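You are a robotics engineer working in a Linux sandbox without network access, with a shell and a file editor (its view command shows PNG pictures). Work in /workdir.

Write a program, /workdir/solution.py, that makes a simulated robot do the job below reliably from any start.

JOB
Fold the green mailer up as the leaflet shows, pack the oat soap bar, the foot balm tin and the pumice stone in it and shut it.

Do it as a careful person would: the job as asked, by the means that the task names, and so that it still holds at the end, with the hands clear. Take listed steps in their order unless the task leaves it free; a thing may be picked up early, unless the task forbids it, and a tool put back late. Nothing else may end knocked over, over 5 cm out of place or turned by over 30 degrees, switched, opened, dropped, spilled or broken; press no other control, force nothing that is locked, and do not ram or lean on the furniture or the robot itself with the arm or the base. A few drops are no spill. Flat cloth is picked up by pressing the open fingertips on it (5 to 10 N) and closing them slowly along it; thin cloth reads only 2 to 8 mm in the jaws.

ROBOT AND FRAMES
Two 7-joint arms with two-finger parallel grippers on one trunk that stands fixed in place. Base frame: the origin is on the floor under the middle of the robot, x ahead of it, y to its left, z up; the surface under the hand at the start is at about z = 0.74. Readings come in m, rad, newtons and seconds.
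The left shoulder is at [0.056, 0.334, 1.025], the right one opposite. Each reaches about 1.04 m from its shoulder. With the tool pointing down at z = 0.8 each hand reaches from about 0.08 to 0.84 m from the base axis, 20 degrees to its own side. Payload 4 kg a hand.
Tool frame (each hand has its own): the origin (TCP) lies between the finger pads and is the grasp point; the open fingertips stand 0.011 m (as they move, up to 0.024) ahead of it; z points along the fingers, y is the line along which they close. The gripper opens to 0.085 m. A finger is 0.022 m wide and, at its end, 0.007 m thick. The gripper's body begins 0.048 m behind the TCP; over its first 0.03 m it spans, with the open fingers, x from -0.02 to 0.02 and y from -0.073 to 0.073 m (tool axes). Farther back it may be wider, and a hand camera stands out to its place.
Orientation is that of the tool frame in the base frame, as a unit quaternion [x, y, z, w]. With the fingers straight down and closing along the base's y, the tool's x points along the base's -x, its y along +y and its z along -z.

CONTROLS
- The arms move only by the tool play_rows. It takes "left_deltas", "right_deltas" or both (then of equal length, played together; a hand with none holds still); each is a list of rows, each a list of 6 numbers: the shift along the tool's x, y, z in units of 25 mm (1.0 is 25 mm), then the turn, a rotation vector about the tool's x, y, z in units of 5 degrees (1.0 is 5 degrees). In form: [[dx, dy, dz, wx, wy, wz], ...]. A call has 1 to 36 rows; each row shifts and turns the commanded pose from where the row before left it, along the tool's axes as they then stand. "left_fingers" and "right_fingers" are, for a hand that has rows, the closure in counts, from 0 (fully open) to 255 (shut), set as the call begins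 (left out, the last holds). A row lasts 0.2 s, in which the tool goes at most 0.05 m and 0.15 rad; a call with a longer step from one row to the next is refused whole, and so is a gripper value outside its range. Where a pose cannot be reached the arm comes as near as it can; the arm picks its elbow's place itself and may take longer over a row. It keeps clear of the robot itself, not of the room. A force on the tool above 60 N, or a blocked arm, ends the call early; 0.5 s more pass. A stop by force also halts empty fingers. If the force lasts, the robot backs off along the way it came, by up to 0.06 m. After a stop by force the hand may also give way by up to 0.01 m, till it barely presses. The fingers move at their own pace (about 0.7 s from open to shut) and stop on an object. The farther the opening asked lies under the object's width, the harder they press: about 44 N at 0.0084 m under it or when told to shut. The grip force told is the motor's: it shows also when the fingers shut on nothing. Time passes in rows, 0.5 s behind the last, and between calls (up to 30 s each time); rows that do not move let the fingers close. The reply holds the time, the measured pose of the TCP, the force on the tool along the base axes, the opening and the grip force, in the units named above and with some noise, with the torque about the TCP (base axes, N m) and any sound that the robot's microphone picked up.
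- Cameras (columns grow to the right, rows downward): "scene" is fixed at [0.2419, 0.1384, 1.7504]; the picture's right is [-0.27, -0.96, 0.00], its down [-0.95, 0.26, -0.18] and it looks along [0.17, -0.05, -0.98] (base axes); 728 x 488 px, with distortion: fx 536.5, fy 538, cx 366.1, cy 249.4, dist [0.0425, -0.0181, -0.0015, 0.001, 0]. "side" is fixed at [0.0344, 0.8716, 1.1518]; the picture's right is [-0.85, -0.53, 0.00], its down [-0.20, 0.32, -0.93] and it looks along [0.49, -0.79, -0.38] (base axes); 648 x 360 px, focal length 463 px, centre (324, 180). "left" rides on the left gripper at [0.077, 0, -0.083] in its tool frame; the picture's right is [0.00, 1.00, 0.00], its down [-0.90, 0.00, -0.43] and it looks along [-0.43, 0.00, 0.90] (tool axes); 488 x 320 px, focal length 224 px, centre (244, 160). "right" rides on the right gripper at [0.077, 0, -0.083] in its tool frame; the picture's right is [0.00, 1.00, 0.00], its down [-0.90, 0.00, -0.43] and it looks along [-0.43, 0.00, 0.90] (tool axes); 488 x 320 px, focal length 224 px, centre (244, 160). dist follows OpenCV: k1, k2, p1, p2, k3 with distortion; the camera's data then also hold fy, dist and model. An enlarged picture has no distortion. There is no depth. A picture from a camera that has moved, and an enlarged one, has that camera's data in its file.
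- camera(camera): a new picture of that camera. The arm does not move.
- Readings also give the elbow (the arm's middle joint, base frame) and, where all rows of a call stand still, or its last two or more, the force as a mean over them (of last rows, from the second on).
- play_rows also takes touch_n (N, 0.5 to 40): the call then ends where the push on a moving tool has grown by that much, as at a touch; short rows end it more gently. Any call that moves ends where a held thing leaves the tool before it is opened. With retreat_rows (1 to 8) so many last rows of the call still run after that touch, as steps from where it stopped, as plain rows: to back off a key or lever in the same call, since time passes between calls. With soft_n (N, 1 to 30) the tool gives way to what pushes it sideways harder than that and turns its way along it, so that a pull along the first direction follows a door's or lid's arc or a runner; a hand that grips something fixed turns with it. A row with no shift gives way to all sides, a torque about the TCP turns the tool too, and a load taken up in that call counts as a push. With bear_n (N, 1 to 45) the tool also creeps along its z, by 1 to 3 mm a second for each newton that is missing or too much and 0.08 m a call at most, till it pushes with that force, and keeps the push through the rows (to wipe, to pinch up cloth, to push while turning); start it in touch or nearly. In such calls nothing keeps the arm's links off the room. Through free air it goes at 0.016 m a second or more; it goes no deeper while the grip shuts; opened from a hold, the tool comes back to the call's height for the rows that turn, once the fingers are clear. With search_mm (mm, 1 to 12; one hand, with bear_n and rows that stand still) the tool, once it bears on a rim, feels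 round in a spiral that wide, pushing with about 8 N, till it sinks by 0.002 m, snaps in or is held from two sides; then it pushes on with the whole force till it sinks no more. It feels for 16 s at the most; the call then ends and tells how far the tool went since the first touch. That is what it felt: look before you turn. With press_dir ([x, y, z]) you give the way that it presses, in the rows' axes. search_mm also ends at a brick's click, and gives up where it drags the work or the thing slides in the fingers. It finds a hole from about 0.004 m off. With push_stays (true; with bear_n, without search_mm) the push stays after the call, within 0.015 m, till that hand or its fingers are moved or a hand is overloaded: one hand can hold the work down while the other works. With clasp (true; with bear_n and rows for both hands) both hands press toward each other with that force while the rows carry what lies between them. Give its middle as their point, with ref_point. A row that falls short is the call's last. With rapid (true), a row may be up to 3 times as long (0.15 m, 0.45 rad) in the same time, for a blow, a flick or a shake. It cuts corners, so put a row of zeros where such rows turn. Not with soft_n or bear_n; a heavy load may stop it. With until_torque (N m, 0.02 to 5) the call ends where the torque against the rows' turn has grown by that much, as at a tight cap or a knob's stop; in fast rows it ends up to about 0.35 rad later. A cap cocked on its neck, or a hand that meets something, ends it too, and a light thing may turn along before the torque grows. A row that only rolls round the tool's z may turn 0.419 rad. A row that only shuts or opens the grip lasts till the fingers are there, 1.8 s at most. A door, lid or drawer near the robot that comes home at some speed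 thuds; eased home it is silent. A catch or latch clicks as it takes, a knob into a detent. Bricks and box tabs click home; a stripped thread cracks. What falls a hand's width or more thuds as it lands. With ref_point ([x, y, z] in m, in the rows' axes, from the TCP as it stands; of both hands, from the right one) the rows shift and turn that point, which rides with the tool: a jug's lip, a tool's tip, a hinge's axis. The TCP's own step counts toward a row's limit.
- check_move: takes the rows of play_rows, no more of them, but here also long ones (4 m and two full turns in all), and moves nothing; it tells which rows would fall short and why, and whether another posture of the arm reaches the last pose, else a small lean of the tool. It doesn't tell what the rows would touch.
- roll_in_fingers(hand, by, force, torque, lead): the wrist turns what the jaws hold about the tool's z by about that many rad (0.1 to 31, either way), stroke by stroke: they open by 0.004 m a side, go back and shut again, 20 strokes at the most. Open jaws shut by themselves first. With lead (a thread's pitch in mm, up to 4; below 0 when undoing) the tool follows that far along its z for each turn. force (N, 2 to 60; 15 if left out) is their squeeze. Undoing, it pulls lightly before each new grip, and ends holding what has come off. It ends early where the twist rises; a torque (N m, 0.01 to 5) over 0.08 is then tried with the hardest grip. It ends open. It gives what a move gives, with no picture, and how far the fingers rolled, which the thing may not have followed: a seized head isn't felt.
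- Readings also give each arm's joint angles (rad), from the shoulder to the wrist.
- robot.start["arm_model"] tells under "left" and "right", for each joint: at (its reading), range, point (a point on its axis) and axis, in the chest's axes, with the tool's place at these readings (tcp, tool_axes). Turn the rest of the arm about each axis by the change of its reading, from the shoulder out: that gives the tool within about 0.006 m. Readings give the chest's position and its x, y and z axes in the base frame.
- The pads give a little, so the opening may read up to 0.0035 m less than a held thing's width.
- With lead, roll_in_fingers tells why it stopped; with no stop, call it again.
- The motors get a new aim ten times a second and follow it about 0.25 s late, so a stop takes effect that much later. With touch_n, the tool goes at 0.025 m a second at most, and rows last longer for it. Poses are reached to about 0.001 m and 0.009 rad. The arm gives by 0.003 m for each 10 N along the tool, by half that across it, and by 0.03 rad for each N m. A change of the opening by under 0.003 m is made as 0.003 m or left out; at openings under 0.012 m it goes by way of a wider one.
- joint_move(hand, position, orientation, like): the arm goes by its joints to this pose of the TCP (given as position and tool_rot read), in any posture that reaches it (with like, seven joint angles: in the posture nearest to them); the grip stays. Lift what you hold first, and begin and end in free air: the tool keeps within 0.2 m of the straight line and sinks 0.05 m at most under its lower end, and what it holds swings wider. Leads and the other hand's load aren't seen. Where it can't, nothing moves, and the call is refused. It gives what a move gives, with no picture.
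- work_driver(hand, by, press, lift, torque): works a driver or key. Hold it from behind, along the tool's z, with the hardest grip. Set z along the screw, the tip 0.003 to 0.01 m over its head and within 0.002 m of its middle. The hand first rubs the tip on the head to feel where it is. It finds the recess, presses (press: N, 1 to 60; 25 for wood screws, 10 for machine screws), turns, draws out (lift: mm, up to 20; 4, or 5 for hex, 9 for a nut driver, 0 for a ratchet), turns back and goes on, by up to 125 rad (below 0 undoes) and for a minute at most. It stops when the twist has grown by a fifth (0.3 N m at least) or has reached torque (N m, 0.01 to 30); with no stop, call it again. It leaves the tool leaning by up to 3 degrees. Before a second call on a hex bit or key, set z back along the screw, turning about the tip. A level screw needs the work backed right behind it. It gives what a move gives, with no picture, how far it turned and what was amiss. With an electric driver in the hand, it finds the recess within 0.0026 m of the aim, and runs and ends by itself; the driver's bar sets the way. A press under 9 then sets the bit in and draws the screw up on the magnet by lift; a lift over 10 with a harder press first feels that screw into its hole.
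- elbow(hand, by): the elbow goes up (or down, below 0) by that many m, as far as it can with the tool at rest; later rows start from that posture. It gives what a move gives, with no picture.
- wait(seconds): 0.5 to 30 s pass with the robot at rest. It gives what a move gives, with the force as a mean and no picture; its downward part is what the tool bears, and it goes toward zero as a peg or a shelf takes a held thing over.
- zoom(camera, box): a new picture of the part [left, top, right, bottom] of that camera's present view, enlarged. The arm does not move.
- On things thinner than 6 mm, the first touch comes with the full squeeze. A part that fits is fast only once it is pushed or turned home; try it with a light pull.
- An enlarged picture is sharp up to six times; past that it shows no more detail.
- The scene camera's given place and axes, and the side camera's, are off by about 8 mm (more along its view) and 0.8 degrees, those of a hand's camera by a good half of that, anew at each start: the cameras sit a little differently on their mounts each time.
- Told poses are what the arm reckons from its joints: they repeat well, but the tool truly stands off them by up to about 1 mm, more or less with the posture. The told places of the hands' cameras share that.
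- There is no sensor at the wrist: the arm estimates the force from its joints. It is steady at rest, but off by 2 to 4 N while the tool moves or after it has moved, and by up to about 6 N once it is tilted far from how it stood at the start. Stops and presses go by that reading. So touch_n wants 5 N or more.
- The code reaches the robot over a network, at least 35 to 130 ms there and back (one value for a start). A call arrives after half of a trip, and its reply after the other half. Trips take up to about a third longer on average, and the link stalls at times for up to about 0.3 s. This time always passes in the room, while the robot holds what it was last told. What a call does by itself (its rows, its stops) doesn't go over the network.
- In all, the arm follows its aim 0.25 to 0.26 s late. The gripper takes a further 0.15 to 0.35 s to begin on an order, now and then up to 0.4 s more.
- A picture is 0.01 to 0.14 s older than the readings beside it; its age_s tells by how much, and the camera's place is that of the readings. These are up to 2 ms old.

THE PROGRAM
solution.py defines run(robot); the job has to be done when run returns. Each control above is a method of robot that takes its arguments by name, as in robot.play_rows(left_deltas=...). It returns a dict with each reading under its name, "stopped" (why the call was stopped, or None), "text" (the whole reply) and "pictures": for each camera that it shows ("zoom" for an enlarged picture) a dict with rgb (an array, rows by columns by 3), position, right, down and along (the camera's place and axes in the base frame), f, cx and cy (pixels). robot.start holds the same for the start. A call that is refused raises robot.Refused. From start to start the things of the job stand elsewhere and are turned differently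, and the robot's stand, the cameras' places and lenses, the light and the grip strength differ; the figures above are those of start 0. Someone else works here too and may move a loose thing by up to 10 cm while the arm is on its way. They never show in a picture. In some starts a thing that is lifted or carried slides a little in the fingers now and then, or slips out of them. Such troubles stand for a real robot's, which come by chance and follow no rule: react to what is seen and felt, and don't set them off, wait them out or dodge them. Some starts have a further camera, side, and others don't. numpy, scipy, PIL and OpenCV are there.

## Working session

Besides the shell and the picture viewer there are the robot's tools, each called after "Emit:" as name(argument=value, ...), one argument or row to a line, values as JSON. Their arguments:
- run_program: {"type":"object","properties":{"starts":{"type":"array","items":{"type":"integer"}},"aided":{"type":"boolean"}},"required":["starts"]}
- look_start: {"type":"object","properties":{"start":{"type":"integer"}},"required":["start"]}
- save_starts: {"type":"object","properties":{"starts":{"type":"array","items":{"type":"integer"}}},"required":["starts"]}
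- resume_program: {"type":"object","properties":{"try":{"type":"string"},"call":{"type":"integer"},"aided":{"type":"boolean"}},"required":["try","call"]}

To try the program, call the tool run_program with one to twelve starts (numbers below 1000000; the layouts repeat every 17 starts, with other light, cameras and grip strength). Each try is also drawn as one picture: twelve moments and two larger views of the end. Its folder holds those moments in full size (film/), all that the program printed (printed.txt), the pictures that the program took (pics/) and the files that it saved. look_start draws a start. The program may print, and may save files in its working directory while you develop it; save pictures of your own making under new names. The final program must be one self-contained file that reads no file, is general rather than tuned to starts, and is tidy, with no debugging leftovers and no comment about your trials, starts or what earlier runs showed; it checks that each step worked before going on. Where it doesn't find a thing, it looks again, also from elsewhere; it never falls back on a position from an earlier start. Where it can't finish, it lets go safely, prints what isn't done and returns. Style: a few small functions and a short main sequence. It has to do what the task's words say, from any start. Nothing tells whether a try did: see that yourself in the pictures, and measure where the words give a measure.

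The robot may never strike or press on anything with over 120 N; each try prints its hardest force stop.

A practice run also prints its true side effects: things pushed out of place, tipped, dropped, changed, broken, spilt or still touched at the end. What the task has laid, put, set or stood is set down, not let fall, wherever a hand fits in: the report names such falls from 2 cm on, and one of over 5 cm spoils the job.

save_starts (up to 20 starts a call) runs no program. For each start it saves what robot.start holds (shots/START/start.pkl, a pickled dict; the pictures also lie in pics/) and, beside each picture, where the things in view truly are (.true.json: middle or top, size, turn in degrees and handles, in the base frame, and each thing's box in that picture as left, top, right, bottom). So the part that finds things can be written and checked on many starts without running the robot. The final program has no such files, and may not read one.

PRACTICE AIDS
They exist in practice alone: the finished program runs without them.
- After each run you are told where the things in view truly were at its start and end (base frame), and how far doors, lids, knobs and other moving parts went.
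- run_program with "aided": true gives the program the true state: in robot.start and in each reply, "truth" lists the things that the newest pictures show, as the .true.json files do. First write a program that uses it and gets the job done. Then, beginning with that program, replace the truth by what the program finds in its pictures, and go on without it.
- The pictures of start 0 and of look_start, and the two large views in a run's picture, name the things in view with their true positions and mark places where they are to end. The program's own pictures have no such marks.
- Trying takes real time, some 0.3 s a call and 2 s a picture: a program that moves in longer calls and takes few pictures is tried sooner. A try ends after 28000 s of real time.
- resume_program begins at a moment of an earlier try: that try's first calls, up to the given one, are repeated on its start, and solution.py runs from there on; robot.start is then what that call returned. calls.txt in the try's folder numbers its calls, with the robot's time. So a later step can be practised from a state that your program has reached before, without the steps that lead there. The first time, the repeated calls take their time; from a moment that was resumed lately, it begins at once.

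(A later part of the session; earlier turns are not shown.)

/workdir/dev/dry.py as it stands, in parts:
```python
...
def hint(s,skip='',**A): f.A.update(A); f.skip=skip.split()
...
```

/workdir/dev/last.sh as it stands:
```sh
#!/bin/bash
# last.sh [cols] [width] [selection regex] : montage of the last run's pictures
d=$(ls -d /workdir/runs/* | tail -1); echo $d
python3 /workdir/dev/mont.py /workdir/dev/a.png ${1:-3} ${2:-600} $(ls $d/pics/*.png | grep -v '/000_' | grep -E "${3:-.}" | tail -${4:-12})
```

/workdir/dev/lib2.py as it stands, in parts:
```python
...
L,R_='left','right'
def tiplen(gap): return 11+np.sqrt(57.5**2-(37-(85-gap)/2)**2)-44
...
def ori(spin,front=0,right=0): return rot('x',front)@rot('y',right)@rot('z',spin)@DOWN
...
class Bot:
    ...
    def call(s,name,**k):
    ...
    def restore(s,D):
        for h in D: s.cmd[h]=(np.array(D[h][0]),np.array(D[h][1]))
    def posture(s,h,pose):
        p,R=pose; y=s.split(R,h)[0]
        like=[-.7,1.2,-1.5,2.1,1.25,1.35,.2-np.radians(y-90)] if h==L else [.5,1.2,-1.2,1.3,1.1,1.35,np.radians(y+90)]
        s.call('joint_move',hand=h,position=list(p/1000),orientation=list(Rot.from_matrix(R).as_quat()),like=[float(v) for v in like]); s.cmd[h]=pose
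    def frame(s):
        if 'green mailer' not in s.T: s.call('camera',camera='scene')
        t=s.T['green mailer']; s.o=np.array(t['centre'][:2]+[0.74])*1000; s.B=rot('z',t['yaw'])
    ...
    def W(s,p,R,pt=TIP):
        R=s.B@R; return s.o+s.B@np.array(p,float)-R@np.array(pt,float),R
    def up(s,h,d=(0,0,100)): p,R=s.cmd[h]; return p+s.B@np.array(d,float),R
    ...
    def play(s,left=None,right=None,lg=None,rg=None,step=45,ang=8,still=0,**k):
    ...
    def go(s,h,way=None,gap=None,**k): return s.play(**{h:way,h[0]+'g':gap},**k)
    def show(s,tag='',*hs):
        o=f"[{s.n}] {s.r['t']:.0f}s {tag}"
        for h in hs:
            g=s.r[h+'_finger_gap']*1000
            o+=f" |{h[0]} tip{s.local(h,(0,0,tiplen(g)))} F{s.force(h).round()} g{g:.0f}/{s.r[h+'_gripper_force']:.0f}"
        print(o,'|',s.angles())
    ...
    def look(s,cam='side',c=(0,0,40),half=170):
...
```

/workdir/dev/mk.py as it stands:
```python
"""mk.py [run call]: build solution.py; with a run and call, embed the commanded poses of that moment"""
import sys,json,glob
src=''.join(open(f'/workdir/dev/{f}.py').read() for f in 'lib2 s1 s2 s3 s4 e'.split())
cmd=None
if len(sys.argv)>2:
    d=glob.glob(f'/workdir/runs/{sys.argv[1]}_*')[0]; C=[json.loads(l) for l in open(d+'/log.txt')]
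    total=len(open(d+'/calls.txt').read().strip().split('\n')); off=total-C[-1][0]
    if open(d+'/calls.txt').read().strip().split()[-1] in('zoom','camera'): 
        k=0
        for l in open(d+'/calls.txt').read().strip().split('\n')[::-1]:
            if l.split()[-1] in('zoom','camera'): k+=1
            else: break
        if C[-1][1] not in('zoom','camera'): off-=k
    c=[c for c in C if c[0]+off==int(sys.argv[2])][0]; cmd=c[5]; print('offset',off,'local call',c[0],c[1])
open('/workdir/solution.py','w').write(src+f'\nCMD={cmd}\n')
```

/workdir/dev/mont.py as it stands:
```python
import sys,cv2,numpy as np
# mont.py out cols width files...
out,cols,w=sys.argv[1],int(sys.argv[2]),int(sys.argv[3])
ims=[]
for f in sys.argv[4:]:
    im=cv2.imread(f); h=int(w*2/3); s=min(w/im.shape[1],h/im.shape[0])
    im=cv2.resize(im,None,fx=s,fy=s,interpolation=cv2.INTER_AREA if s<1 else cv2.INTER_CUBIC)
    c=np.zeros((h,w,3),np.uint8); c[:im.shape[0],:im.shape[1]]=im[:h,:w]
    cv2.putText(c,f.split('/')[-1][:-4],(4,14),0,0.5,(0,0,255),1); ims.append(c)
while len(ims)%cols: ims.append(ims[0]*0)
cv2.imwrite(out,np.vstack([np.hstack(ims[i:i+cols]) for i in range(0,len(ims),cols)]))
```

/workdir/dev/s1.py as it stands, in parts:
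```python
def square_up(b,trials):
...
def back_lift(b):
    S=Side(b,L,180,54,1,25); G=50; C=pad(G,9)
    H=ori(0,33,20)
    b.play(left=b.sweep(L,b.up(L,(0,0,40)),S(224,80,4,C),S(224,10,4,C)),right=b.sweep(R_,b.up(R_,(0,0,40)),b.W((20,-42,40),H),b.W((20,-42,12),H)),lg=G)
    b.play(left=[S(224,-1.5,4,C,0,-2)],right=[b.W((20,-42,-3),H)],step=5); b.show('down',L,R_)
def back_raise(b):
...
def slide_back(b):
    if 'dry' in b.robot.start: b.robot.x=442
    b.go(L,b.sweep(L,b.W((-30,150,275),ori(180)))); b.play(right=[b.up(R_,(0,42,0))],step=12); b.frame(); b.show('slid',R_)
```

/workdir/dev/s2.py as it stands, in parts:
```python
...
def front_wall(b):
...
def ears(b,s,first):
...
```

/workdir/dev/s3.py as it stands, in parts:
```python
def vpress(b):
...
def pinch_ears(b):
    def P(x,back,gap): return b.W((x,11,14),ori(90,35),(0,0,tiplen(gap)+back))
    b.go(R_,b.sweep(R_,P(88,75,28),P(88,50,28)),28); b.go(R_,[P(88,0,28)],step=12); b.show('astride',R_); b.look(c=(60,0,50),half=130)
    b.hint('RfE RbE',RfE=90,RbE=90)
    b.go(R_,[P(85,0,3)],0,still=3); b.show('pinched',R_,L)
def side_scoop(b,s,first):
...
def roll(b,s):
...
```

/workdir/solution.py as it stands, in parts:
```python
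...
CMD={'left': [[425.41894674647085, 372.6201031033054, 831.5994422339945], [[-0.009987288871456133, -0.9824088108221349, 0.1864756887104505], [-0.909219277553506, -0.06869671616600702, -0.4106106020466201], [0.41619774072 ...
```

```bash
cd /workdir && cat dev/model.py dev/dry.py; tail -35 runs/024_start0/calls.txt; cat runs/024_start0/printed.txt; ls runs/024_start0 runs/024_start0/pics; nproc; free -g
```

```text
"""offline geometry: gripper point model, blank kinematics, clearance, drawing"""
import numpy as np, cv2
from scipy.spatial import cKDTree
from scipy.spatial.transform import Rotation as Rot
def rot(axis,deg):
    a={'x':[1,0,0],'y':[0,1,0],'z':[0,0,1]}[axis] if isinstance(axis,str) else axis
    return Rot.from_rotvec(np.array(a,float)/np.linalg.norm(a)*np.radians(deg)).as_matrix()
def tiplen(gap): return 11+np.sqrt(57.5**2-(37-(85-gap)/2)**2)-44
def boxpts(x,y,z,d=4):
    ax=[np.linspace(a,b,max(2,int(abs(b-a)/d)+2)) for a,b in(x,y,z)]
    G=np.stack(np.meshgrid(*ax,indexing='ij'),-1); m=np.ones(G.shape[:3],bool); m[1:-1,1:-1,1:-1]=False
    return G[m]
def bar(a,b,r,w):
    a,b=np.array(a,float),np.array(b,float); l=np.linalg.norm(b-a); e=(b-a)/l
    P=boxpts((-w,w),(-r,r),(-r*.7,l+r*.7)); return np.c_[P[:,0],a+np.outer(P[:,2],e)+np.outer(P[:,1],[e[1],-e[0]])]
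def cyl(r,z0,z1):
    a=np.linspace(0,2*np.pi,32); return np.array([(r*np.cos(t),r*np.sin(t),z) for z in np.arange(z0,z1,8) for t in a])
_c={}
def gripper(g):
    g=round(g)
    if g in _c: return _c[g]
    t=tiplen(g); h=g/2; J1=np.array([h+7.3,t-43.5]); J2=J1+[17.9,-3.5]
    q=np.arctan2(37,44)-np.arcsin((37-(85-g)/2)/57.5); J3=np.array([30.6+31.5*np.cos(q)+3.8*np.sin(q),-83+31.5*np.sin(q)-3.8*np.cos(q)])
    half={'pad':boxpts((-11,11),(h,h+6.6),(t-37.5,t),2.5),'fing':boxpts((-7.5,7.5),(h+6.6,h+12.5),(t-42,t-4.5),3),
      'link':np.vstack([bar(J1,J2,6,13),bar(J1,(12.7,-77),6,18)]),'knuck':np.vstack([bar(J2,J3,5.5,13),bar(J3,(30.6,-83),6,10)])}
    P={k+s:v*[1,m,1] for k,v in half.items() for s,m in(('+',1),('-',-1))}
    P['base']=np.vstack([boxpts((-20,20),(-35,35),(-63,-85),4),boxpts((-30,30),(-42,42),(-85,-110),4),cyl(38,-145,-105)])
    P['wrist']=cyl(42,-330,-145); P['cam']=boxpts((64,96),(-13,13),(-75,-107),4); P['module']=boxpts((35,74),(-45,45),(-138,-160),4)
    P['cube']=boxpts((-35,-62),(-21,21),(-85,-135),4); _c[g]=P; return P
def rc(cx,cy,r,a0,a1): return [(cx+r*np.cos(a),cy+r*np.sin(a)) for a in np.radians(np.linspace(a0,a1,5))]
def rect(x0,x1,y0,y1): return [(x0,y0),(x1,y0),(x1,y1),(x0,y1)]
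PAN={'base':(None,None,None,rect(-88.3,88.3,-54.1,54.1)),
 'fW':('base',(0,-54.1),(-1,0,0),rect(-85,85,-112,-54.1)),'bW':('base',(0,54.1),(1,0,0),rect(-85,85,54.1,112)),
 'lid':('bW',(0,112),(1,0,0),rect(-77.2,77.2,112,216.8)),
 'tuck':('lid',(0,216.8),(1,0,0),[(-72.3,216.8),(72.3,216.8)]+rc(50.3,246.5,22,0,90)+rc(-50.3,246.5,22,90,180))}
for n,s in(('R',1),('L',-1)):
    M=lambda P,t=1:[(s*x,t*y) for x,y in P]; ax=(0,-s,0)
    ear=[(85,57),(131,57),(134.5,61),(134.5,94),(110,108.5),(85,110)]
    PAN[n+'fE']=('fW',(85*s,0),ax,M(ear,-1)); PAN[n+'bE']=('bW',(85*s,0),ax,M(ear))
    PAN[n+'oW']=('base',(88.3*s,0),ax,M(rect(88.3,146.2,-55.3,55.3))); PAN[n+'Wt']=(n+'oW',(146.2*s,0),ax,M(rect(146.2,153,-51.3,51.3)))
    PAN[n+'iW']=(n+'Wt',(153*s,0),ax,M([(153,-51),(208.5,-48.3),(208.5,48.3),(153,51)]))
    PAN[n+'lidwing']=('lid',(77.2*s,0),ax,M([(77.2,114),(86,116),(97,122),(110,136),(125.5,158),(125.5,192.5),(77.2,210)]))
def frames(A):
    F={'base':(np.eye(3),np.zeros(3))}
    for n,(p,c,ax,_) in PAN.items():
        if p: R0,t0=F[p]; R=rot(ax,A.get(n,0)); c=np.r_[c,1.5]; F[n]=(R0@R,t0+R0@(c-R@c))
    return F
def polys(A): return {n:np.c_[PAN[n][3],np.full(len(PAN[n][3]),1.5)]@R.T+t for n,(R,t) in frames(A).items()}
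def pdist(P,n,F):
    R,t=F[n]; Q=(P-t)@R; poly=np.array(PAN[n][3],float); q=Q[:,:2]; d=np.full(len(q),1e9); sg=[]
    for a,b in zip(poly,np.roll(poly,-1,0)):
        e=b-a; u=np.clip((q-a)@e/max(e@e,1e-9),0,1); d=np.minimum(d,np.linalg.norm(q-a-u[:,None]*e,axis=1)); sg.append(e[0]*(q-a)[:,1]-e[1]*(q-a)[:,0])
    sg=np.array(sg); d[(sg>=0).all(0)|(sg<=0).all(0)]=0
    return np.hypot(d,Q[:,2]-1.5)-1.5
def place(p,R,g): return {k:v@R.T+p for k,v in gripper(g).items()}
def clear(hands,A,lim=6,only=None):
    """hands: {name:(p,R,gap)} in the box frame"""
    F=frames(A); out=[]; H={h:place(*v) for h,v in hands.items()}
    S={h:(np.array([(P.min(0)+P.max(0))/2 for P in G.values()]),np.array([np.linalg.norm(P.max(0)-P.min(0))/2 for P in G.values()])) for h,G in H.items()}
    for h,G in H.items():
        if only and h not in only: continue
        ks=list(G); low=G['pad+'][:,2].min()<1 or G['pad-'][:,2].min()<1
        for k,P in G.items():
            if P[:,2].min()<lim and not(k[:3]=='pad' or low and k[:3]=='fin'): out.append(f'{h}.{k}/table {P[:,2].min():.0f}')
        for n in PAN:
            for i in np.nonzero(pdist(S[h][0],n,F)-S[h][1]<lim)[0]:
                k=ks[i]
                if n=='base' and k[:3] in('pad','fin'): continue
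                d=pdist(G[k],n,F).min()
                if d<lim: out.append(f'{h}.{k}/{n} {d:.0f}')
    if len(H)==2:
        (a,Ga),(b,Gb)=H.items(); ka,kb=list(Ga),list(Gb); best=(20,)
        D=np.linalg.norm(S[a][0][:,None]-S[b][0],axis=2)-S[a][1][:,None]-S[b][1]
        for i,j in zip(*np.nonzero(D<20)):
            best=min(best,(cKDTree(Ga[ka[i]][::3]).query(Gb[kb[j]][::3],distance_upper_bound=20)[0].min(),ka[i],kb[j]))
        if best[0]<20: out.append(f'** {a}.{best[1]}/{b}.{best[2]} {best[0]:.0f}')
    return out
def draw(hands,A,view,sz=400,sc=1.0,c=(0,0,90)):
    V={'front':np.array([[1,0,0],[0,0,1],[0,-1,0.]]),'side':np.array([[0,1,0],[0,0,1],[1,0,0.]]),'top':np.eye(3),'iso':rot('x',-55)@rot('z',-30)}[view]
    im=np.full((sz,sz,3),255,np.uint8); pr=lambda P:((np.asarray(P)-c)@V.T*[sc,-sc,1]+[sz/2,sz/2,0])
    for (h,v),col in zip(hands.items(),((200,120,60),(60,90,220))):
        Q=pr(np.vstack(list(place(*v).values()))).astype(int); m=(Q[:,:2]>=0).all(1)&(Q[:,:2]<sz).all(1); im[Q[m,1],Q[m,0]]=col
    for P in polys(A).values(): cv2.polylines(im,[pr(P)[:,:2].astype(np.int32)],True,(0,130,0),1,cv2.LINE_AA)
    return im
"""kinematic dry run of solution.py with clearance report: python3 dev/dry.py [first call to report] [calls to draw]"""
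import sys,types; sys.path.insert(0,'/workdir/dev')
from model import *
from arm import Arm
np.set_printoptions(precision=1,suppress=True,linewidth=200)
class Fake:
    def __init__(s):
        D=np.diag([-1.,1,-1]); s.P={'left':[np.array([400,420,1030.]),D.copy(),85],'right':[np.array([400,-50,1030.]),D.copy(),85]}
        s.arm={h:Arm(h) for h in s.P}; s.Q={h:[] for h in s.P}; s.x=400; s.log=[]; s.t=0; s.n=0; s.A={}; s.skip=(); s.start=dict(s.reply(),dry=1); s.first=int(sys.argv[1]) if len(sys.argv)>1 else 0; s.drw=[int(a) for a in sys.argv[2:]]; s.ims=[]; s.dry=True
    def reply(s):
        r={'text':'t:','stopped':None,'t':s.t,'truth':[{'name':'green mailer','centre':[s.x/1000,.22,.741],'yaw':-90,'tilt':0}],'pictures':{}}
        for h,(p,R,g) in s.P.items(): r.update({h+'_position':p/1000,h+'_tool_rot':Rot.from_matrix(R).as_quat(),h+'_finger_gap':g/1000,h+'_force':[0,0,0],h+'_gripper_force':0,h+'_joint angles':[0],h+'_elbow':[0]})
        return r
    def hands(s):
        B=rot('z',-90); return {h[0].upper():(B.T@(p-[s.x,220,740]),B.T@R,g) for h,(p,R,g) in s.P.items()}
    def play_rows(s,**k):
        s.n+=1; worst={}
        for h in s.P:
            if h+'_fingers' in k: s.P[h][2]=85*(1-k[h+'_fingers']/255)
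        n=len(k.get('left_deltas') or k['right_deltas']); s.t+=.2*n+.6
        for i in range(n):
            for h,v in s.P.items():
                if h+'_deltas' in k:
                    d=np.array(k[h+'_deltas'][i]); v[0]=v[0]+v[1]@d[:3]*25; v[1]=v[1]@Rot.from_rotvec(np.radians(d[3:]*5)).as_matrix()
            for h,a in s.arm.items():
                a.q=a.ik(s.P[h][0]/1000,s.P[h][1]); s.Q[h].append(np.r_[a.q,a.fk(a.q)[3][3,2],s.n])
            s.log.append((s.n,s.hands(),dict(s.A)))
            if s.n>=s.first:
                for o in clear(s.hands(),s.A,4,[h[0].upper() for h in s.P if h+'_deltas' in k]):
                    key,val=o.rsplit(' ',1)
                    if key.split('/')[1] not in s.skip and float(val)<worst.get(key,(99,))[0]: worst[key]=(float(val),i)
        if worst: print(f'  call {s.n}/{n} rows:',', '.join(f'{k} {v[0]:.0f}@{v[1]}' for k,v in worst.items()))
        if s.n in s.drw: s.ims.append(np.vstack([draw(s.hands(),s.A,v) for v in('front','side')]))
        return s.reply()
    def joint_move(s,hand,position,orientation,like):
        s.n+=1; s.t+=3; s.P[hand][0]=np.array(position)*1000; s.P[hand][1]=Rot.from_quat(orientation).as_matrix(); a=s.arm[hand]; a.q=a.ik(s.P[hand][0]/1000,s.P[hand][1],np.array(like),30); return s.reply()
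    def __getattr__(s,n): return lambda **k:s.reply()
m=types.ModuleType('m'); exec(open('/workdir/solution.py').read(),m.__dict__)
m.Bot.look=lambda *a,**k:None; m.Bot.joints=lambda s:None
f=Fake(); m.Bot.show=lambda s,tag='',*a:f.n>=f.first and print(f'[{f.n}] {f.t:.0f}s {tag}')
def hint(s,skip='',**A): f.A.update(A); f.skip=skip.split()
m.Bot.hint=hint
m.run(f)
if f.ims: cv2.imwrite('/workdir/dev/a.png',np.hstack(f.ims))
import pickle; pickle.dump(f.log,open('/workdir/dev/log.pkl','wb'))

for h,Q in f.Q.items():
    Q=np.array(Q); Q=Q[Q[:,-1]>=f.first]; print(h,'min',Q.min(0)[:8].round(2).tolist(),'\n   max',Q.max(0)[:8].round(2).tolist(),'j6 min at',Q[Q[:,5].argmin(),-1],'j6 max at',Q[Q[:,5].argmax(),-1],'j4 max at',Q[Q[:,3].argmax(),-1])
pickle.dump(f.Q,open('/workdir/dev/q.pkl','wb'))
40 101.1 s play_rows
41 103.9 s play_rows
42 107.0 s play_rows
43 112.8 s play_rows
44 115.1 s play_rows
45 116.6 s play_rows
46 118.1 s play_rows
47 119.7 s play_rows
48 120.7 s play_rows
49 122.1 s play_rows
50 123.8 s play_rows
51 124.0 s camera
52 124.1 s zoom
53 126.3 s play_rows
54 130.7 s play_rows
55 131.9 s play_rows
56 136.2 s play_rows
57 137.9 s play_rows
58 138.0 s zoom
59 140.2 s play_rows
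60 142.0 s play_rows
61 145.2 s play_rows
62 146.2 s play_rows
63 146.4 s zoom
64 148.8 s play_rows
65 149.0 s zoom
66 150.4 s play_rows
67 150.5 s zoom
68 152.1 s play_rows
69 153.1 s play_rows
70 154.6 s play_rows
71 156.2 s play_rows
72 157.8 s play_rows
73 158.8 s play_rows
74 159.0 s zoom
[1] 113s hover |l tip[-94.8  13.8  80.1] F[-2.  1. -1.] g85/0 |r tip[117.8 -65.8 111. ] F[-0.  2.  2.] g0/35 | ![0. 0. 1.] -88 LbE=81 LfE=83 RfE=79 bW=46 fW=55 lid=3
[2] 115s front on |l tip[-92.4  -3.1  59. ] F[-0.  4.  6.] g86/3 | ![0. 0. 1.] -88 LbE=82 LfE=82 RfE=79 bW=64 fW=60 lid=3
[6] 121s V |l tip[-87.9   8.4  41.8] F[-2.  2.  5.] g14/0 |r tip[117.9 -66.1 110.9] F[0. 1. 2.] g0/35 | ![0. 0. 1.] -88 LbE=85 LfE=88 Llidwing=-1 RfE=79 bW=92 fW=91 lid=1
[8] 124s astride |r tip[88.8 13.5 13.8] F[0. 0. 0.] g28/0 | ![0. 0. 1.] -88 LbE=85 LfE=88 Llidwing=-1 RbE=84 RfE=79
[11] 126s pinched |r tip[85.7 13.  14.1] F[0. 1. 1.] g3/38 |l tip[-88.    8.3  42. ] F[-2.  2.  6.] g14/0 | ![0. 0. 2.] -88 LbE=85 LfE=88 Llidwing=-1 RbE=90 RfE=90 fW=91
[12] 131s free |r tip[84.9 13.3 14.1] F[1. 1. 1.] g3/39 | ![0. 0. 2.] -88 RbE=90 RfE=90 bW=91 fW=91
[13] 132s down |l tip[-194.8   -8.1    1.8] F[0. 1. 3.] g50/0 | ![0. 0. 2.] -88 RbE=90 RfE=90 bW=91 fW=91
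[14] 136s rolled |l tip[-177.8   -6.6   38.7] F[-3.  2. -2.] g50/1 |r tip[86.2 14.2 14.2] F[4. 1. 2.] g3/39 | ![ 2. -0.  2.] -87 LWt=7 LiW=7 LoW=8 RbE=91 RfE=92 bW=91 fW=90
[15] 138s 54 |l tip[-133.2   -7.9  101.3] F[-4.  3. -2.] g50/1 |r tip[84.9 13.5 14.8] F[1. 1. 3.] g3/39 | ![-0. -1.  3.] -87 tilt1 LWt=42 LiW=14 Llidwing=-1 RbE=90 RfE=91 bW=90 fW=90
[17] 140s off |l tip[-217.    -7.6   98.2] F[-1.  2. -2.] g50/0 | ![0. 0. 2.] -88 LWt=18 LiW=1 RbE=90 RfE=90 bW=90 fW=90 lid=2
[18] 142s outside |l tip[-224.5   -4.    21.5] F[-1.  3. -3.] g0/35 | ![0. 0. 2.] -88 LWt=18 LiW=1 RbE=90 RfE=90 bW=90 fW=90 lid=2
[19] 145s 66 |l tip[-124.2   -4.3   78.8] F[-2.  3. -1.] g0/35 |r tip[85.  13.7 15.1] F[0. 1. 4.] g3/39 | ![0. 0. 2.] -88 LWt=30 LbE=87 LfE=87 LiW=6 Llidwing=-1 LoW=58 RbE=90 RfE=90
[20] 146s up |l tip[-122.    -3.8   80. ] F[-1.  3. -1.] g48/0 | ![0. 0. 2.] -88 LWt=27 LbE=88 LfE=88 LiW=5 Llidwing=-1 LoW=74 RbE=90 RfE=90
[22] 149s 90 |l tip[-71.8  -4.4  60.8] F[-2.  5.  2.] g48/0 |r tip[85.7 14.  15. ] F[2. 1. 5.] g3/39 | ![ 1. -0.  2.] -88 LWt=78 LbE=90 LfE=90 LiW=11 Llidwing=-1 LoW=90 RbE=90 RfE=90
[24] 150s 130 |l tip[-70.   -3.6  37.2] F[-1.  2.  2.] g48/0 | ![0. 0. 2.] -88 LWt=99 LbE=90 LfE=90 LiW=26 Llidwing=-1 LoW=90 RbE=90 RfE=90 fW=90
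[26] 152s g36 |l tip[-73.5  -4.4  30.1] F[1. 3. 0.] g36/1 | ![-2.  0.  2.] -88 LWt=99 LbE=90 LfE=90 LiW=39 Llidwing=-1 LoW=90 RbE=89 RfE=89 fW=90
[27] 153s g24 |l tip[-79.8  -4.1  25.5] F[ 2.  3. -0.] g24/1 | ![-2.  0.  2.] -89 LWt=99 LbE=90 LfE=90 LiW=58 Llidwing=-1 LoW=90 RbE=89 RfE=89 fW=90
[28] 155s g15 |l tip[-83.7  -4.3  25.3] F[2. 3. 1.] g19/15 | ![-3.  0.  1.] -89 LWt=88 LbE=89 LfE=89 LiW=77 Llidwing=-1 LoW=89 RbE=89 RfE=89 fW=90
[29] 156s g10 |l tip[-86.7  -4.   25.3] F[1. 2. 1.] g11/2 | ![-2.  0.  1.] -89 LWt=70 LbE=90 LfE=90 LiW=107 Llidwing=-1 LoW=90 RbE=89 RfE=89
[30] 158s pinch |l tip[-86.8  -4.1  25.1] F[1. 2. 1.] g10/6 |r tip[83.9 13.1 14.8] F[-2.  1.  4.] g3/38 | ![-2.  0.  2.] -88 LWt=72 LbE=90 LfE=90 LiW=108 Llidwing=-1 LoW=90 RbE=89 RfE=89
   >31 heard: click, click
[31] 159s down |l tip[-86.6  -4.   23.3] F[0. 1. 8.] g10/7 |r tip[84.1 13.2 14.8] F[-2.  1.  3.] g3/38 | ![-2.  0.  1.] -88 LWt=81 LbE=90 LfE=90 LiW=100 Llidwing=-1 LoW=90 RbE=89 RfE=89
runs/024_start0:
calls.txt
film
film.png
log.txt
pics
printed.txt
solution.py

runs/024_start0/pics:
072_side.json
072_side.png
073_zoom.json
073_zoom.png
081_zoom.json
081_zoom.png
087_zoom.json
087_zoom.png
089_zoom.json
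089_zoom.png
091_zoom.json
091_zoom.png
099_zoom.json
099_zoom.png
2
               total        used        free      shared  buff/cache   available
Mem:               3           0           3           0           0           3
Swap:              0           0           0
```

```bash
cd /workdir && bash dev/last.sh 3 600 zoom 6
```

```text
/workdir/runs/024_start0
```

View /workdir/dev/a.png

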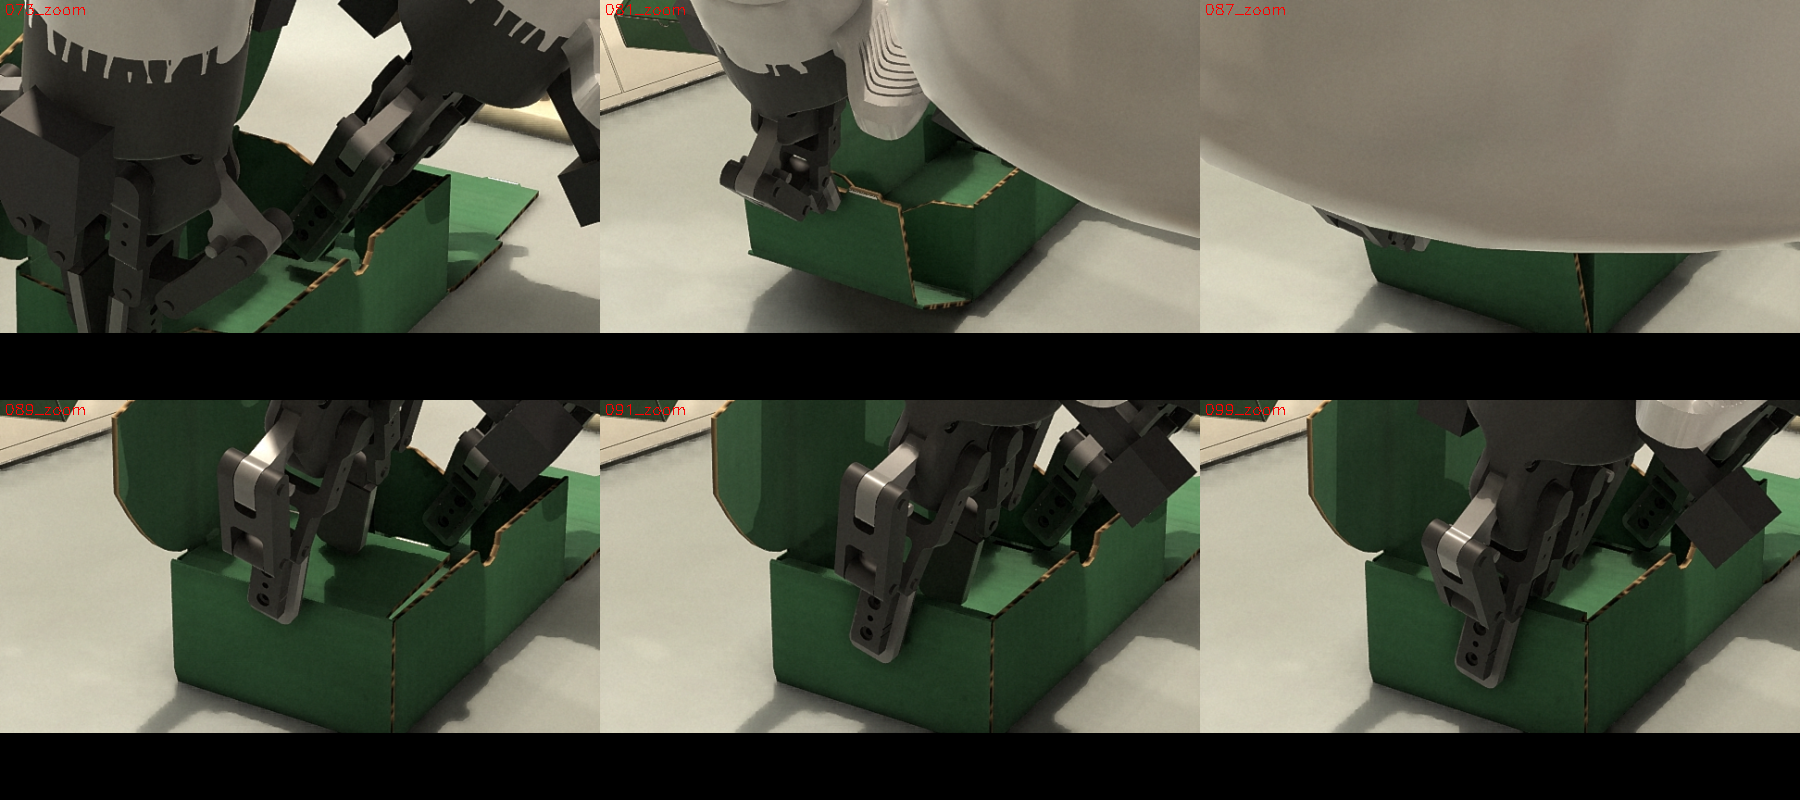

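```bash
cd /workdir && cat > dev/s4.py <<'E'
def right_side(b):
    def P(x,back,gap): return b.W((x,11,14),ori(90,35),(0,0,tiplen(gap)+back))
    b.hint('LoW LWt LiW LfE LbE RfE RbE',LoW=90,LWt=90,LiW=90,LfE=90,LbE=90)
    b.go(L,[b.up(L,(0,0,-3))],step=3); b.show('deeper',L)
    b.go(R_,gap=24,still=2); b.show('let go',L,R_)
    b.keep='LoW LWt LiW LfE LbE'
    b.go(R_,[P(87,0,24),P(88,75,24)],step=25)
    side_scoop(b,1,[b.W((150,-40,90),ori(60,20,15))]); roll(b,1)
    b.go(R_,[b.up(R_,(0,0,-3))],step=3); b.show('deeper',R_)
    b.play(lg=22,rg=22,still=2); b.play(left=[b.up(L,(0,-20,75))],right=[b.up(R_,(0,-20,75))]); b.frame(); b.show('clear',L,R_); b.call('camera',camera='left'); b.look()
E
cat > dev/e.py <<'E'
def main(b,dry):
    b.frame()
    if dry:
        b.posture(L,b.W((-150,0,200),ori(180))); b.posture(R_,b.W((150,0,200),ori(0)))
        square_up(b,[(-97,-5,4)]); back_lift(b); back_raise(b)
        slide_back(b); front_wall(b)
        ears(b,1,{R_:[b.up(R_,(30,-10,10))],L:[b.up(L,(0,0,15))]})
        ears(b,-1,{L:[b.up(L,(-30,-10,50)),b.W((-160,-40,90),ori(200,10,-35))],R_:[b.W((110,-5,110),ori(-30,10,22))]})
        vpress(b); pinch_ears(b)
        b.keep='RfE RbE'
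        side_scoop(b,-1,[b.up(L,(-12,-12,50))]); roll(b,-1)
    else: b.restore(CMD)
    right_side(b)
E
python3 dev/mk.py 024 73; python3 dev/dry.py 66 82 86 2>&1 | tail -50
```

```text
offset 42 local call 31 play_rows
[66] 139s deeper
[67] 140s let go
[69] 145s free
  call 70/3 rows: R.pad+/RiW -1@2, R.fing+/RiW 4@2
[70] 146s down
[71] 151s rolled
[72] 152s 54
[73] 154s off
[74] 156s outside
[75] 159s 66
[76] 160s up
[77] 162s 90
[78] 164s 130
[79] 165s g36
[80] 166s g24
[81] 167s g15
  call 82/2 rows: R.pad+/RfE 4@0, R.pad-/RfE 3@0, R.pad+/RbE 4@0, R.pad-/RbE 3@0
[82] 168s g10
  call 83/3 rows: R.pad+/RfE 3@0, R.pad-/RfE 2@0, R.pad+/RbE 3@0, R.pad-/RbE 2@0
[83] 169s pinch
  call 84/2 rows: R.pad+/RfE 3@0, R.pad-/RfE 2@0, R.link+/RfE 4@0, R.link-/RfE 4@0, R.pad+/RbE 3@0, R.pad-/RbE 2@0
[84] 170s down
  call 85/1 rows: R.pad+/RfE 3@0, R.pad-/RfE 2@0, R.link+/RfE 4@0, R.link-/RfE 4@0, R.pad+/RbE 3@0, R.pad-/RbE 2@0
[85] 171s deeper
[87] 173s clear
left min [-0.8, 1.18, -1.75, 2.32, 1.42, 1.41, 1.53, 1.13] 
   max [-0.75, 1.34, -1.55, 2.33, 1.68, 1.43, 1.58, 1.19] j6 min at 69.0 j6 max at 87.0 j4 max at 87.0
right min [-0.53, 0.95, -1.34, 1.37, 1.14, 0.48, 0.31, 1.07] 
   max [0.68, 1.47, -0.94, 2.32, 2.57, 1.38, 1.56, 1.28] j6 min at 73.0 j6 max at 68.0 j4 max at 74.0
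```

Emit:
resume_program(
  try="runs/024_start0",
  call=73,
  aided=true,
)

```text
start 0: the program ran to its end; ended at 199 s after 30 calls; force stops 0; side effects: none; picture: runs/025_start0/film.png
truly, at the start (base frame, m): green mailer middle [0.405, 0.232, 0.741], turned -72.0 degrees; oat soap bar middle [0.469, -0.124, 0.755], turned 89.0 degrees; green mailer inside top [0.409, 0.233, 0.743], turned -72.0 degrees; foot balm tin middle [0.391, -0.122, 0.754], turned 89.0 degrees; pumice stone middle [0.313, -0.12, 0.755], turned 89.0 degrees; green mailer left lid wing middle [0.533, 0.376, 0.741], turned to 0.0 degrees (shut 90.0, open 0.0); green mailer left back ear middle [0.45, 0.361, 0.741], turned to 0.0 degrees (shut 90.0, open 0.0); green mailer lid middle [0.562, 0.282, 0.741], turned to -0.0 degrees (shut 90.0, open 0.0); gift tray middle [0.391, -0.122, 0.746], turned 89.0 degrees; green mailer back wall middle [0.485, 0.258, 0.741], turned to -0.0 degrees (shut 90.0, open 0.0); green mailer tuck flap middle [0.636, 0.306, 0.741], turned to -0.0 degrees (shut 90.0, open 0.0); green mailer left outer wall middle [0.37, 0.344, 0.741], turned to -0.0 degrees (shut 90.0, open 0.0); green mailer left wall top middle [0.36, 0.375, 0.741], turned to 0.0 degrees (shut 90.0, open 0.0); green mailer right inner wall middle [0.461, 0.059, 0.741], turned to 0.0 degrees (shut 90.0, open 0.0); green mailer left inner wall middle [0.35, 0.405, 0.741], turned to 0.0 degrees (shut 90.0, open 0.0); green mailer right lid wing middle [0.592, 0.189, 0.741], turned to 0.0 degrees (shut 90.0, open 0.0)
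truly, at the end (base frame, m): green mailer middle [0.44, 0.232, 0.741], turned -88.0 degrees; oat soap bar middle [0.469, -0.124, 0.755], turned 89.0 degrees; green mailer inside top [0.444, 0.232, 0.743], turned -88.0 degrees; foot balm tin middle [0.391, -0.122, 0.754], turned 89.0 degrees; pumice stone middle [0.313, -0.12, 0.755], turned 89.0 degrees; green mailer right wall top middle [0.443, 0.146, 0.8], turned to 80.6 degrees (shut 90.0, open 0.0); green mailer left wall top middle [0.437, 0.317, 0.8], turned to 81.0 degrees (shut 90.0, open 0.0); green mailer right lid wing middle [0.496, 0.135, 0.853], turned to 0.0 degrees (shut 90.0, open 0.0); green mailer left lid wing middle [0.49, 0.332, 0.853], turned to -1.4 degrees (shut 90.0, open 0.0); green mailer left front ear middle [0.407, 0.316, 0.769], turned to 89.5 degrees (shut 90.0, open 0.0); green mailer right front ear middle [0.413, 0.145, 0.769], turned to 89.5 degrees (shut 90.0, open 0.0); green mailer right inner wall middle [0.443, 0.15, 0.772], turned to 98.6 degrees (shut 90.0, open 0.0); green mailer left inner wall middle [0.437, 0.313, 0.772], turned to 98.2 degrees (shut 90.0, open 0.0); green mailer right outer wall middle [0.444, 0.143, 0.771], turned to 89.6 degrees (shut 90.0, open 0.0); green mailer left outer wall middle [0.437, 0.32, 0.771], turned to 89.6 degrees (shut 90.0, open 0.0); green mailer right back ear middle [0.474, 0.148, 0.769], turned to 89.5 degrees (shut 90.0, open 0.0)
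truly, parts that move: green mailer left lid wing turns from 90 (shut) to 0 (open) degrees: 0 at the start, -1.4 to 0 on the way, -1.4 at the end; green mailer left back ear turns from 90 (shut) to 0 (open) degrees: 0 at the start, 0 to 90 on the way, 89.5 at the end; green mailer lid turns from 90 (shut) to 0 (open) degrees: -0 at the start, -0 to 2.8 on the way, 1.6 at the end; green mailer back wall turns from 90 (shut) to 0 (open) degrees: -0 at the start, -0 to 91.7 on the way, 90.2 at the end; green mailer tuck flap turns from 90 (shut) to 0 (open) degrees: -0 at the start, -0 to -0 on the way, -0 at the end; green mailer left outer wall turns from 90 (shut) to 0 (open) degrees: -0 at the start, -0 to 90.4 on the way, 89.6 at the end; green mailer left wall top turns from 90 (shut) to 0 (open) degrees: 0 at the start, 0 to 99.3 on the way, 81 at the end; green mailer right inner wall turns from 90 (shut) to 0 (open) degrees: 0 at the start, 0 to 108.4 on the way, 98.6 at the end
[-85.5  -3.9  18. ] F[-2.  2.  5.] g10/7 | ![0. 0. 3.] -88 tilt1 LWt=81 LbE=90 LfE=90 LiW=100 Llidwing=-1 LoW=90 RWt=8 RiW=7 RoW=45 fW=88
[10] 176s off |r tip[216.9  -5.6  99. ] F[-0.  1.  2.] g50/0 | ![0. 0. 1.] -88 LWt=81 LbE=90 LfE=90 LiW=100 Llidwing=-1 LoW=90 RWt=1 RiW=1 bW=90 fW=88 lid=2
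[11] 178s outside |r tip[224.8  -2.5  22.2] F[-1.  1.  3.] g0/33 | ![0. 0. 1.] -88 LWt=81 LbE=90 LfE=90 LiW=100 Llidwing=-1 LoW=90 RWt=1 RiW=1 bW=90 fW=88 lid=2
[12] 181s 66 |r tip[124.8  -2.   78.7] F[2. 0. 1.] g0/33 |l tip[-85.3  -4.   17.7] F[-3.  2.  4.] g10/6 | ![0. 0. 3.] -88 tilt1 LWt=81 LbE=90 LfE=90 LiW=100 LoW=90 RWt=6 RbE=88 RfE=87 RiW=5 RoW=66
[13] 182s up |r tip[122.5  -1.7  79.5] F[3. 1. 0.] g48/0 | ![0. 0. 3.] -88 tilt1 LWt=81 LbE=90 LfE=90 LiW=100 LoW=90 RWt=6 RbE=89 RfE=89 RiW=5 RoW=83
[15] 185s 90 |r tip[71.1 -3.1 61.2] F[3. 2. 3.] g50/0 |l tip[-85.6  -4.1  17.5] F[-3.  2.  2.] g10/6 | ![0. 0. 1.] -88 LWt=81 LbE=90 LfE=90 LiW=100 LoW=90 RWt=74 RbE=90 RfE=90 RiW=12 RoW=90
[17] 186s 130 |r tip[71.1 -3.2 37.2] F[2. 1. 4.] g49/0 | ![0. 0. 1.] -88 LWt=81 LbE=90 LfE=90 LiW=100 LoW=90 RWt=99 RbE=90 RfE=90 RiW=26 RoW=90
[19] 188s g36 |r tip[74.7 -3.3 29.6] F[-1.  0.  2.] g36/1 | ![ 2. -0.  1.] -88 LWt=81 LbE=90 LfE=90 LiW=99 LoW=90 RWt=99 RbE=90 RfE=90 RiW=41 RoW=90 fW=88
[20] 189s g24 |r tip[80.3 -2.6 25.6] F[-1.  0.  0.] g24/1 | ![ 2. -0.  2.] -88 LWt=81 LbE=90 LfE=90 LiW=99 LoW=90 RWt=99 RbE=90 RfE=90 RiW=58 RoW=90
[21] 191s g15 |r tip[84.3 -2.4 25.7] F[-1. -0.  2.] g18/11 | ![3. 1. 1.] -88 LWt=81 LbE=90 LfE=90 LiW=99 LoW=90 RWt=84 RbE=89 RfE=89 RiW=83 RoW=89
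[22] 192s g10 |r tip[87.3 -2.1 26.2] F[ 0. -0.  4.] g10/5 | ![2. 1. 1.] -88 LWt=81 LbE=90 LfE=90 LiW=99 LoW=90 RWt=70 RbE=90 RfE=90 RiW=108 RoW=90
[23] 193s pinch |r tip[87.3 -2.5 25.8] F[ 0. -0.  4.] g10/6 |l tip[-83.4  -4.2  17. ] F[1. 1. 2.] g10/6 | ![ 2. -0.  1.] -88 LWt=81 LbE=90 LfE=90 LiW=99 LoW=90 RWt=76 RbE=90 RfE=90 RiW=105 RoW=90
   >24 heard: click, click
[24] 194s down |r tip[87.  -2.3 24.7] F[ 2. -1.  9.] g10/6 |l tip[-83.5  -4.2  17. ] F[2. 2. 2.] g10/6 | ![2. 1. 1.] -88 LWt=81 LbE=90 LfE=90 LiW=99 LoW=90 RWt=80 RbE=90 RfE=90 RiW=100 RoW=90
[26] 195s deeper |r tip[86.9 -1.8 22. ] F[2. 0. 8.] g10/6 | ![2. 1. 1.] -88 LWt=81 LbE=90 LfE=90 LiW=99 LoW=90 RWt=80 RbE=90 RfE=90 RiW=100 RoW=90
[28] 198s clear |l tip[-85.7 -24.5  92. ] F[-3.  4. -2.] g22/0 |r tip[ 85.4 -22.5  92.4] F[ 0. -0. -1.] g22/0 | ![0. 0. 1.] -88 LWt=81 LfE=90 LiW=98 Llidwing=-1 LoW=90 RWt=81 RbE=90 RfE=90 RiW=99 RoW=90
```

```bash
cd /workdir && bash dev/last.sh 2 800 . 4; tail -4 runs/025_start0/calls.txt; cat runs/025_start0/printed.txt | head -12
```

```text
/workdir/runs/025_start0
100 197.3 s play_rows
101 198.3 s play_rows
102 198.5 s camera
103 198.6 s zoom
[1] 160s deeper |l tip[-84.6  -3.8  20.9] F[0. 2. 9.] g10/7 | ![0. 0. 1.] -88 LWt=81 LbE=90 LfE=90 LiW=100 Llidwing=-1 LoW=90 RbE=89 RfE=89
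[2] 161s let go |l tip[-84.8  -3.6  19.9] F[0. 3. 8.] g10/7 |r tip[87.6 13.3 14.2] F[-0.  1.  1.] g24/0 | ![0. 0. 1.] -88 LWt=81 LbE=90 LfE=90 LiW=100 Llidwing=-1 LoW=90 RbE=85 RfE=79
[4] 167s free |l tip[-84.5  -3.5  19.4] F[0. 3. 7.] g10/6 | ![0. 0. 1.] -88 LWt=81 LbE=90 LfE=90 LiW=100 Llidwing=-1 LoW=90 bW=90 fW=90
[5] 168s down |r tip[195.4  -7.4   1.6] F[0. 1. 2.] g50/0 | ![0. 0. 1.] -88 LWt=81 LbE=90 LfE=90 LiW=100 Llidwing=-1 LoW=90 bW=90 fW=90
[6] 172s rolled |r tip[177.9  -5.5  39.6] F[3. 2. 2.] g50/1 |l tip[-87.1  -4.2  18.1] F[-4.  2.  5.] g10/7 | ![-2. -1.  1.] -89 LWt=81 LbE=90 LfE=90 LiW=100 Llidwing=-1 LoW=90 RWt=8 RfE=79 RiW=7 RoW=8 fW=90
[7] 174s 54 |r tip[132.9  -5.5 101.6] F[ 2.  1. -0.] g50/0 |l tip[-85.5  -3.9  18. ] F[-2.  2.  5.] g10/7 | ![0. 0. 3.] -88 tilt1 LWt=81 LbE=90 LfE=90 LiW=100 Llidwing=-1 LoW=90 RWt=8 RiW=7 RoW=45 fW=88
[10] 176s off |r tip[216.9  -5.6  99. ] F[-0.  1.  2.] g50/0 | ![0. 0. 1.] -88 LWt=81 LbE=90 LfE=90 LiW=100 Llidwing=-1 LoW=90 RWt=1 RiW=1 bW=90 fW=88 lid=2
[11] 178s outside |r tip[224.8  -2.5  22.2] F[-1.  1.  3.] g0/33 | ![0. 0. 1.] -88 LWt=81 LbE=90 LfE=90 LiW=100 Llidwing=-1 LoW=90 RWt=1 RiW=1 bW=90 fW=88 lid=2
[12] 181s 66 |r tip[124.8  -2.   78.7] F[2. 0. 1.] g0/33 |l tip[-85.3  -4.   17.7] F[-3.  2.  4.] g10/6 | ![0. 0. 3.] -88 tilt1 LWt=81 LbE=90 LfE=90 LiW=100 LoW=90 RWt=6 RbE=88 RfE=87 RiW=5 RoW=66
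[13] 182s up |r tip[122.5  -1.7  79.5] F[3. 1. 0.] g48/0 | ![0. 0. 3.] -88 tilt1 LWt=81 LbE=90 LfE=90 LiW=100 LoW=90 RWt=6 RbE=89 RfE=89 RiW=5 RoW=83
[15] 185s 90 |r tip[71.1 -3.1 61.2] F[3. 2. 3.] g50/0 |l tip[-85.6  -4.1  17.5] F[-3.  2.  2.] g10/6 | ![0. 0. 1.] -88 LWt=81 LbE=90 LfE=90 LiW=100 LoW=90 RWt=74 RbE=90 RfE=90 RiW=12 RoW=90
[17] 186s 130 |r tip[71.1 -3.2 37.2] F[2. 1. 4.] g49/0 | ![0. 0. 1.] -88 LWt=81 LbE=90 LfE=90 LiW=100 LoW=90 RWt=99 RbE=90 RfE=90 RiW=26 RoW=90
```

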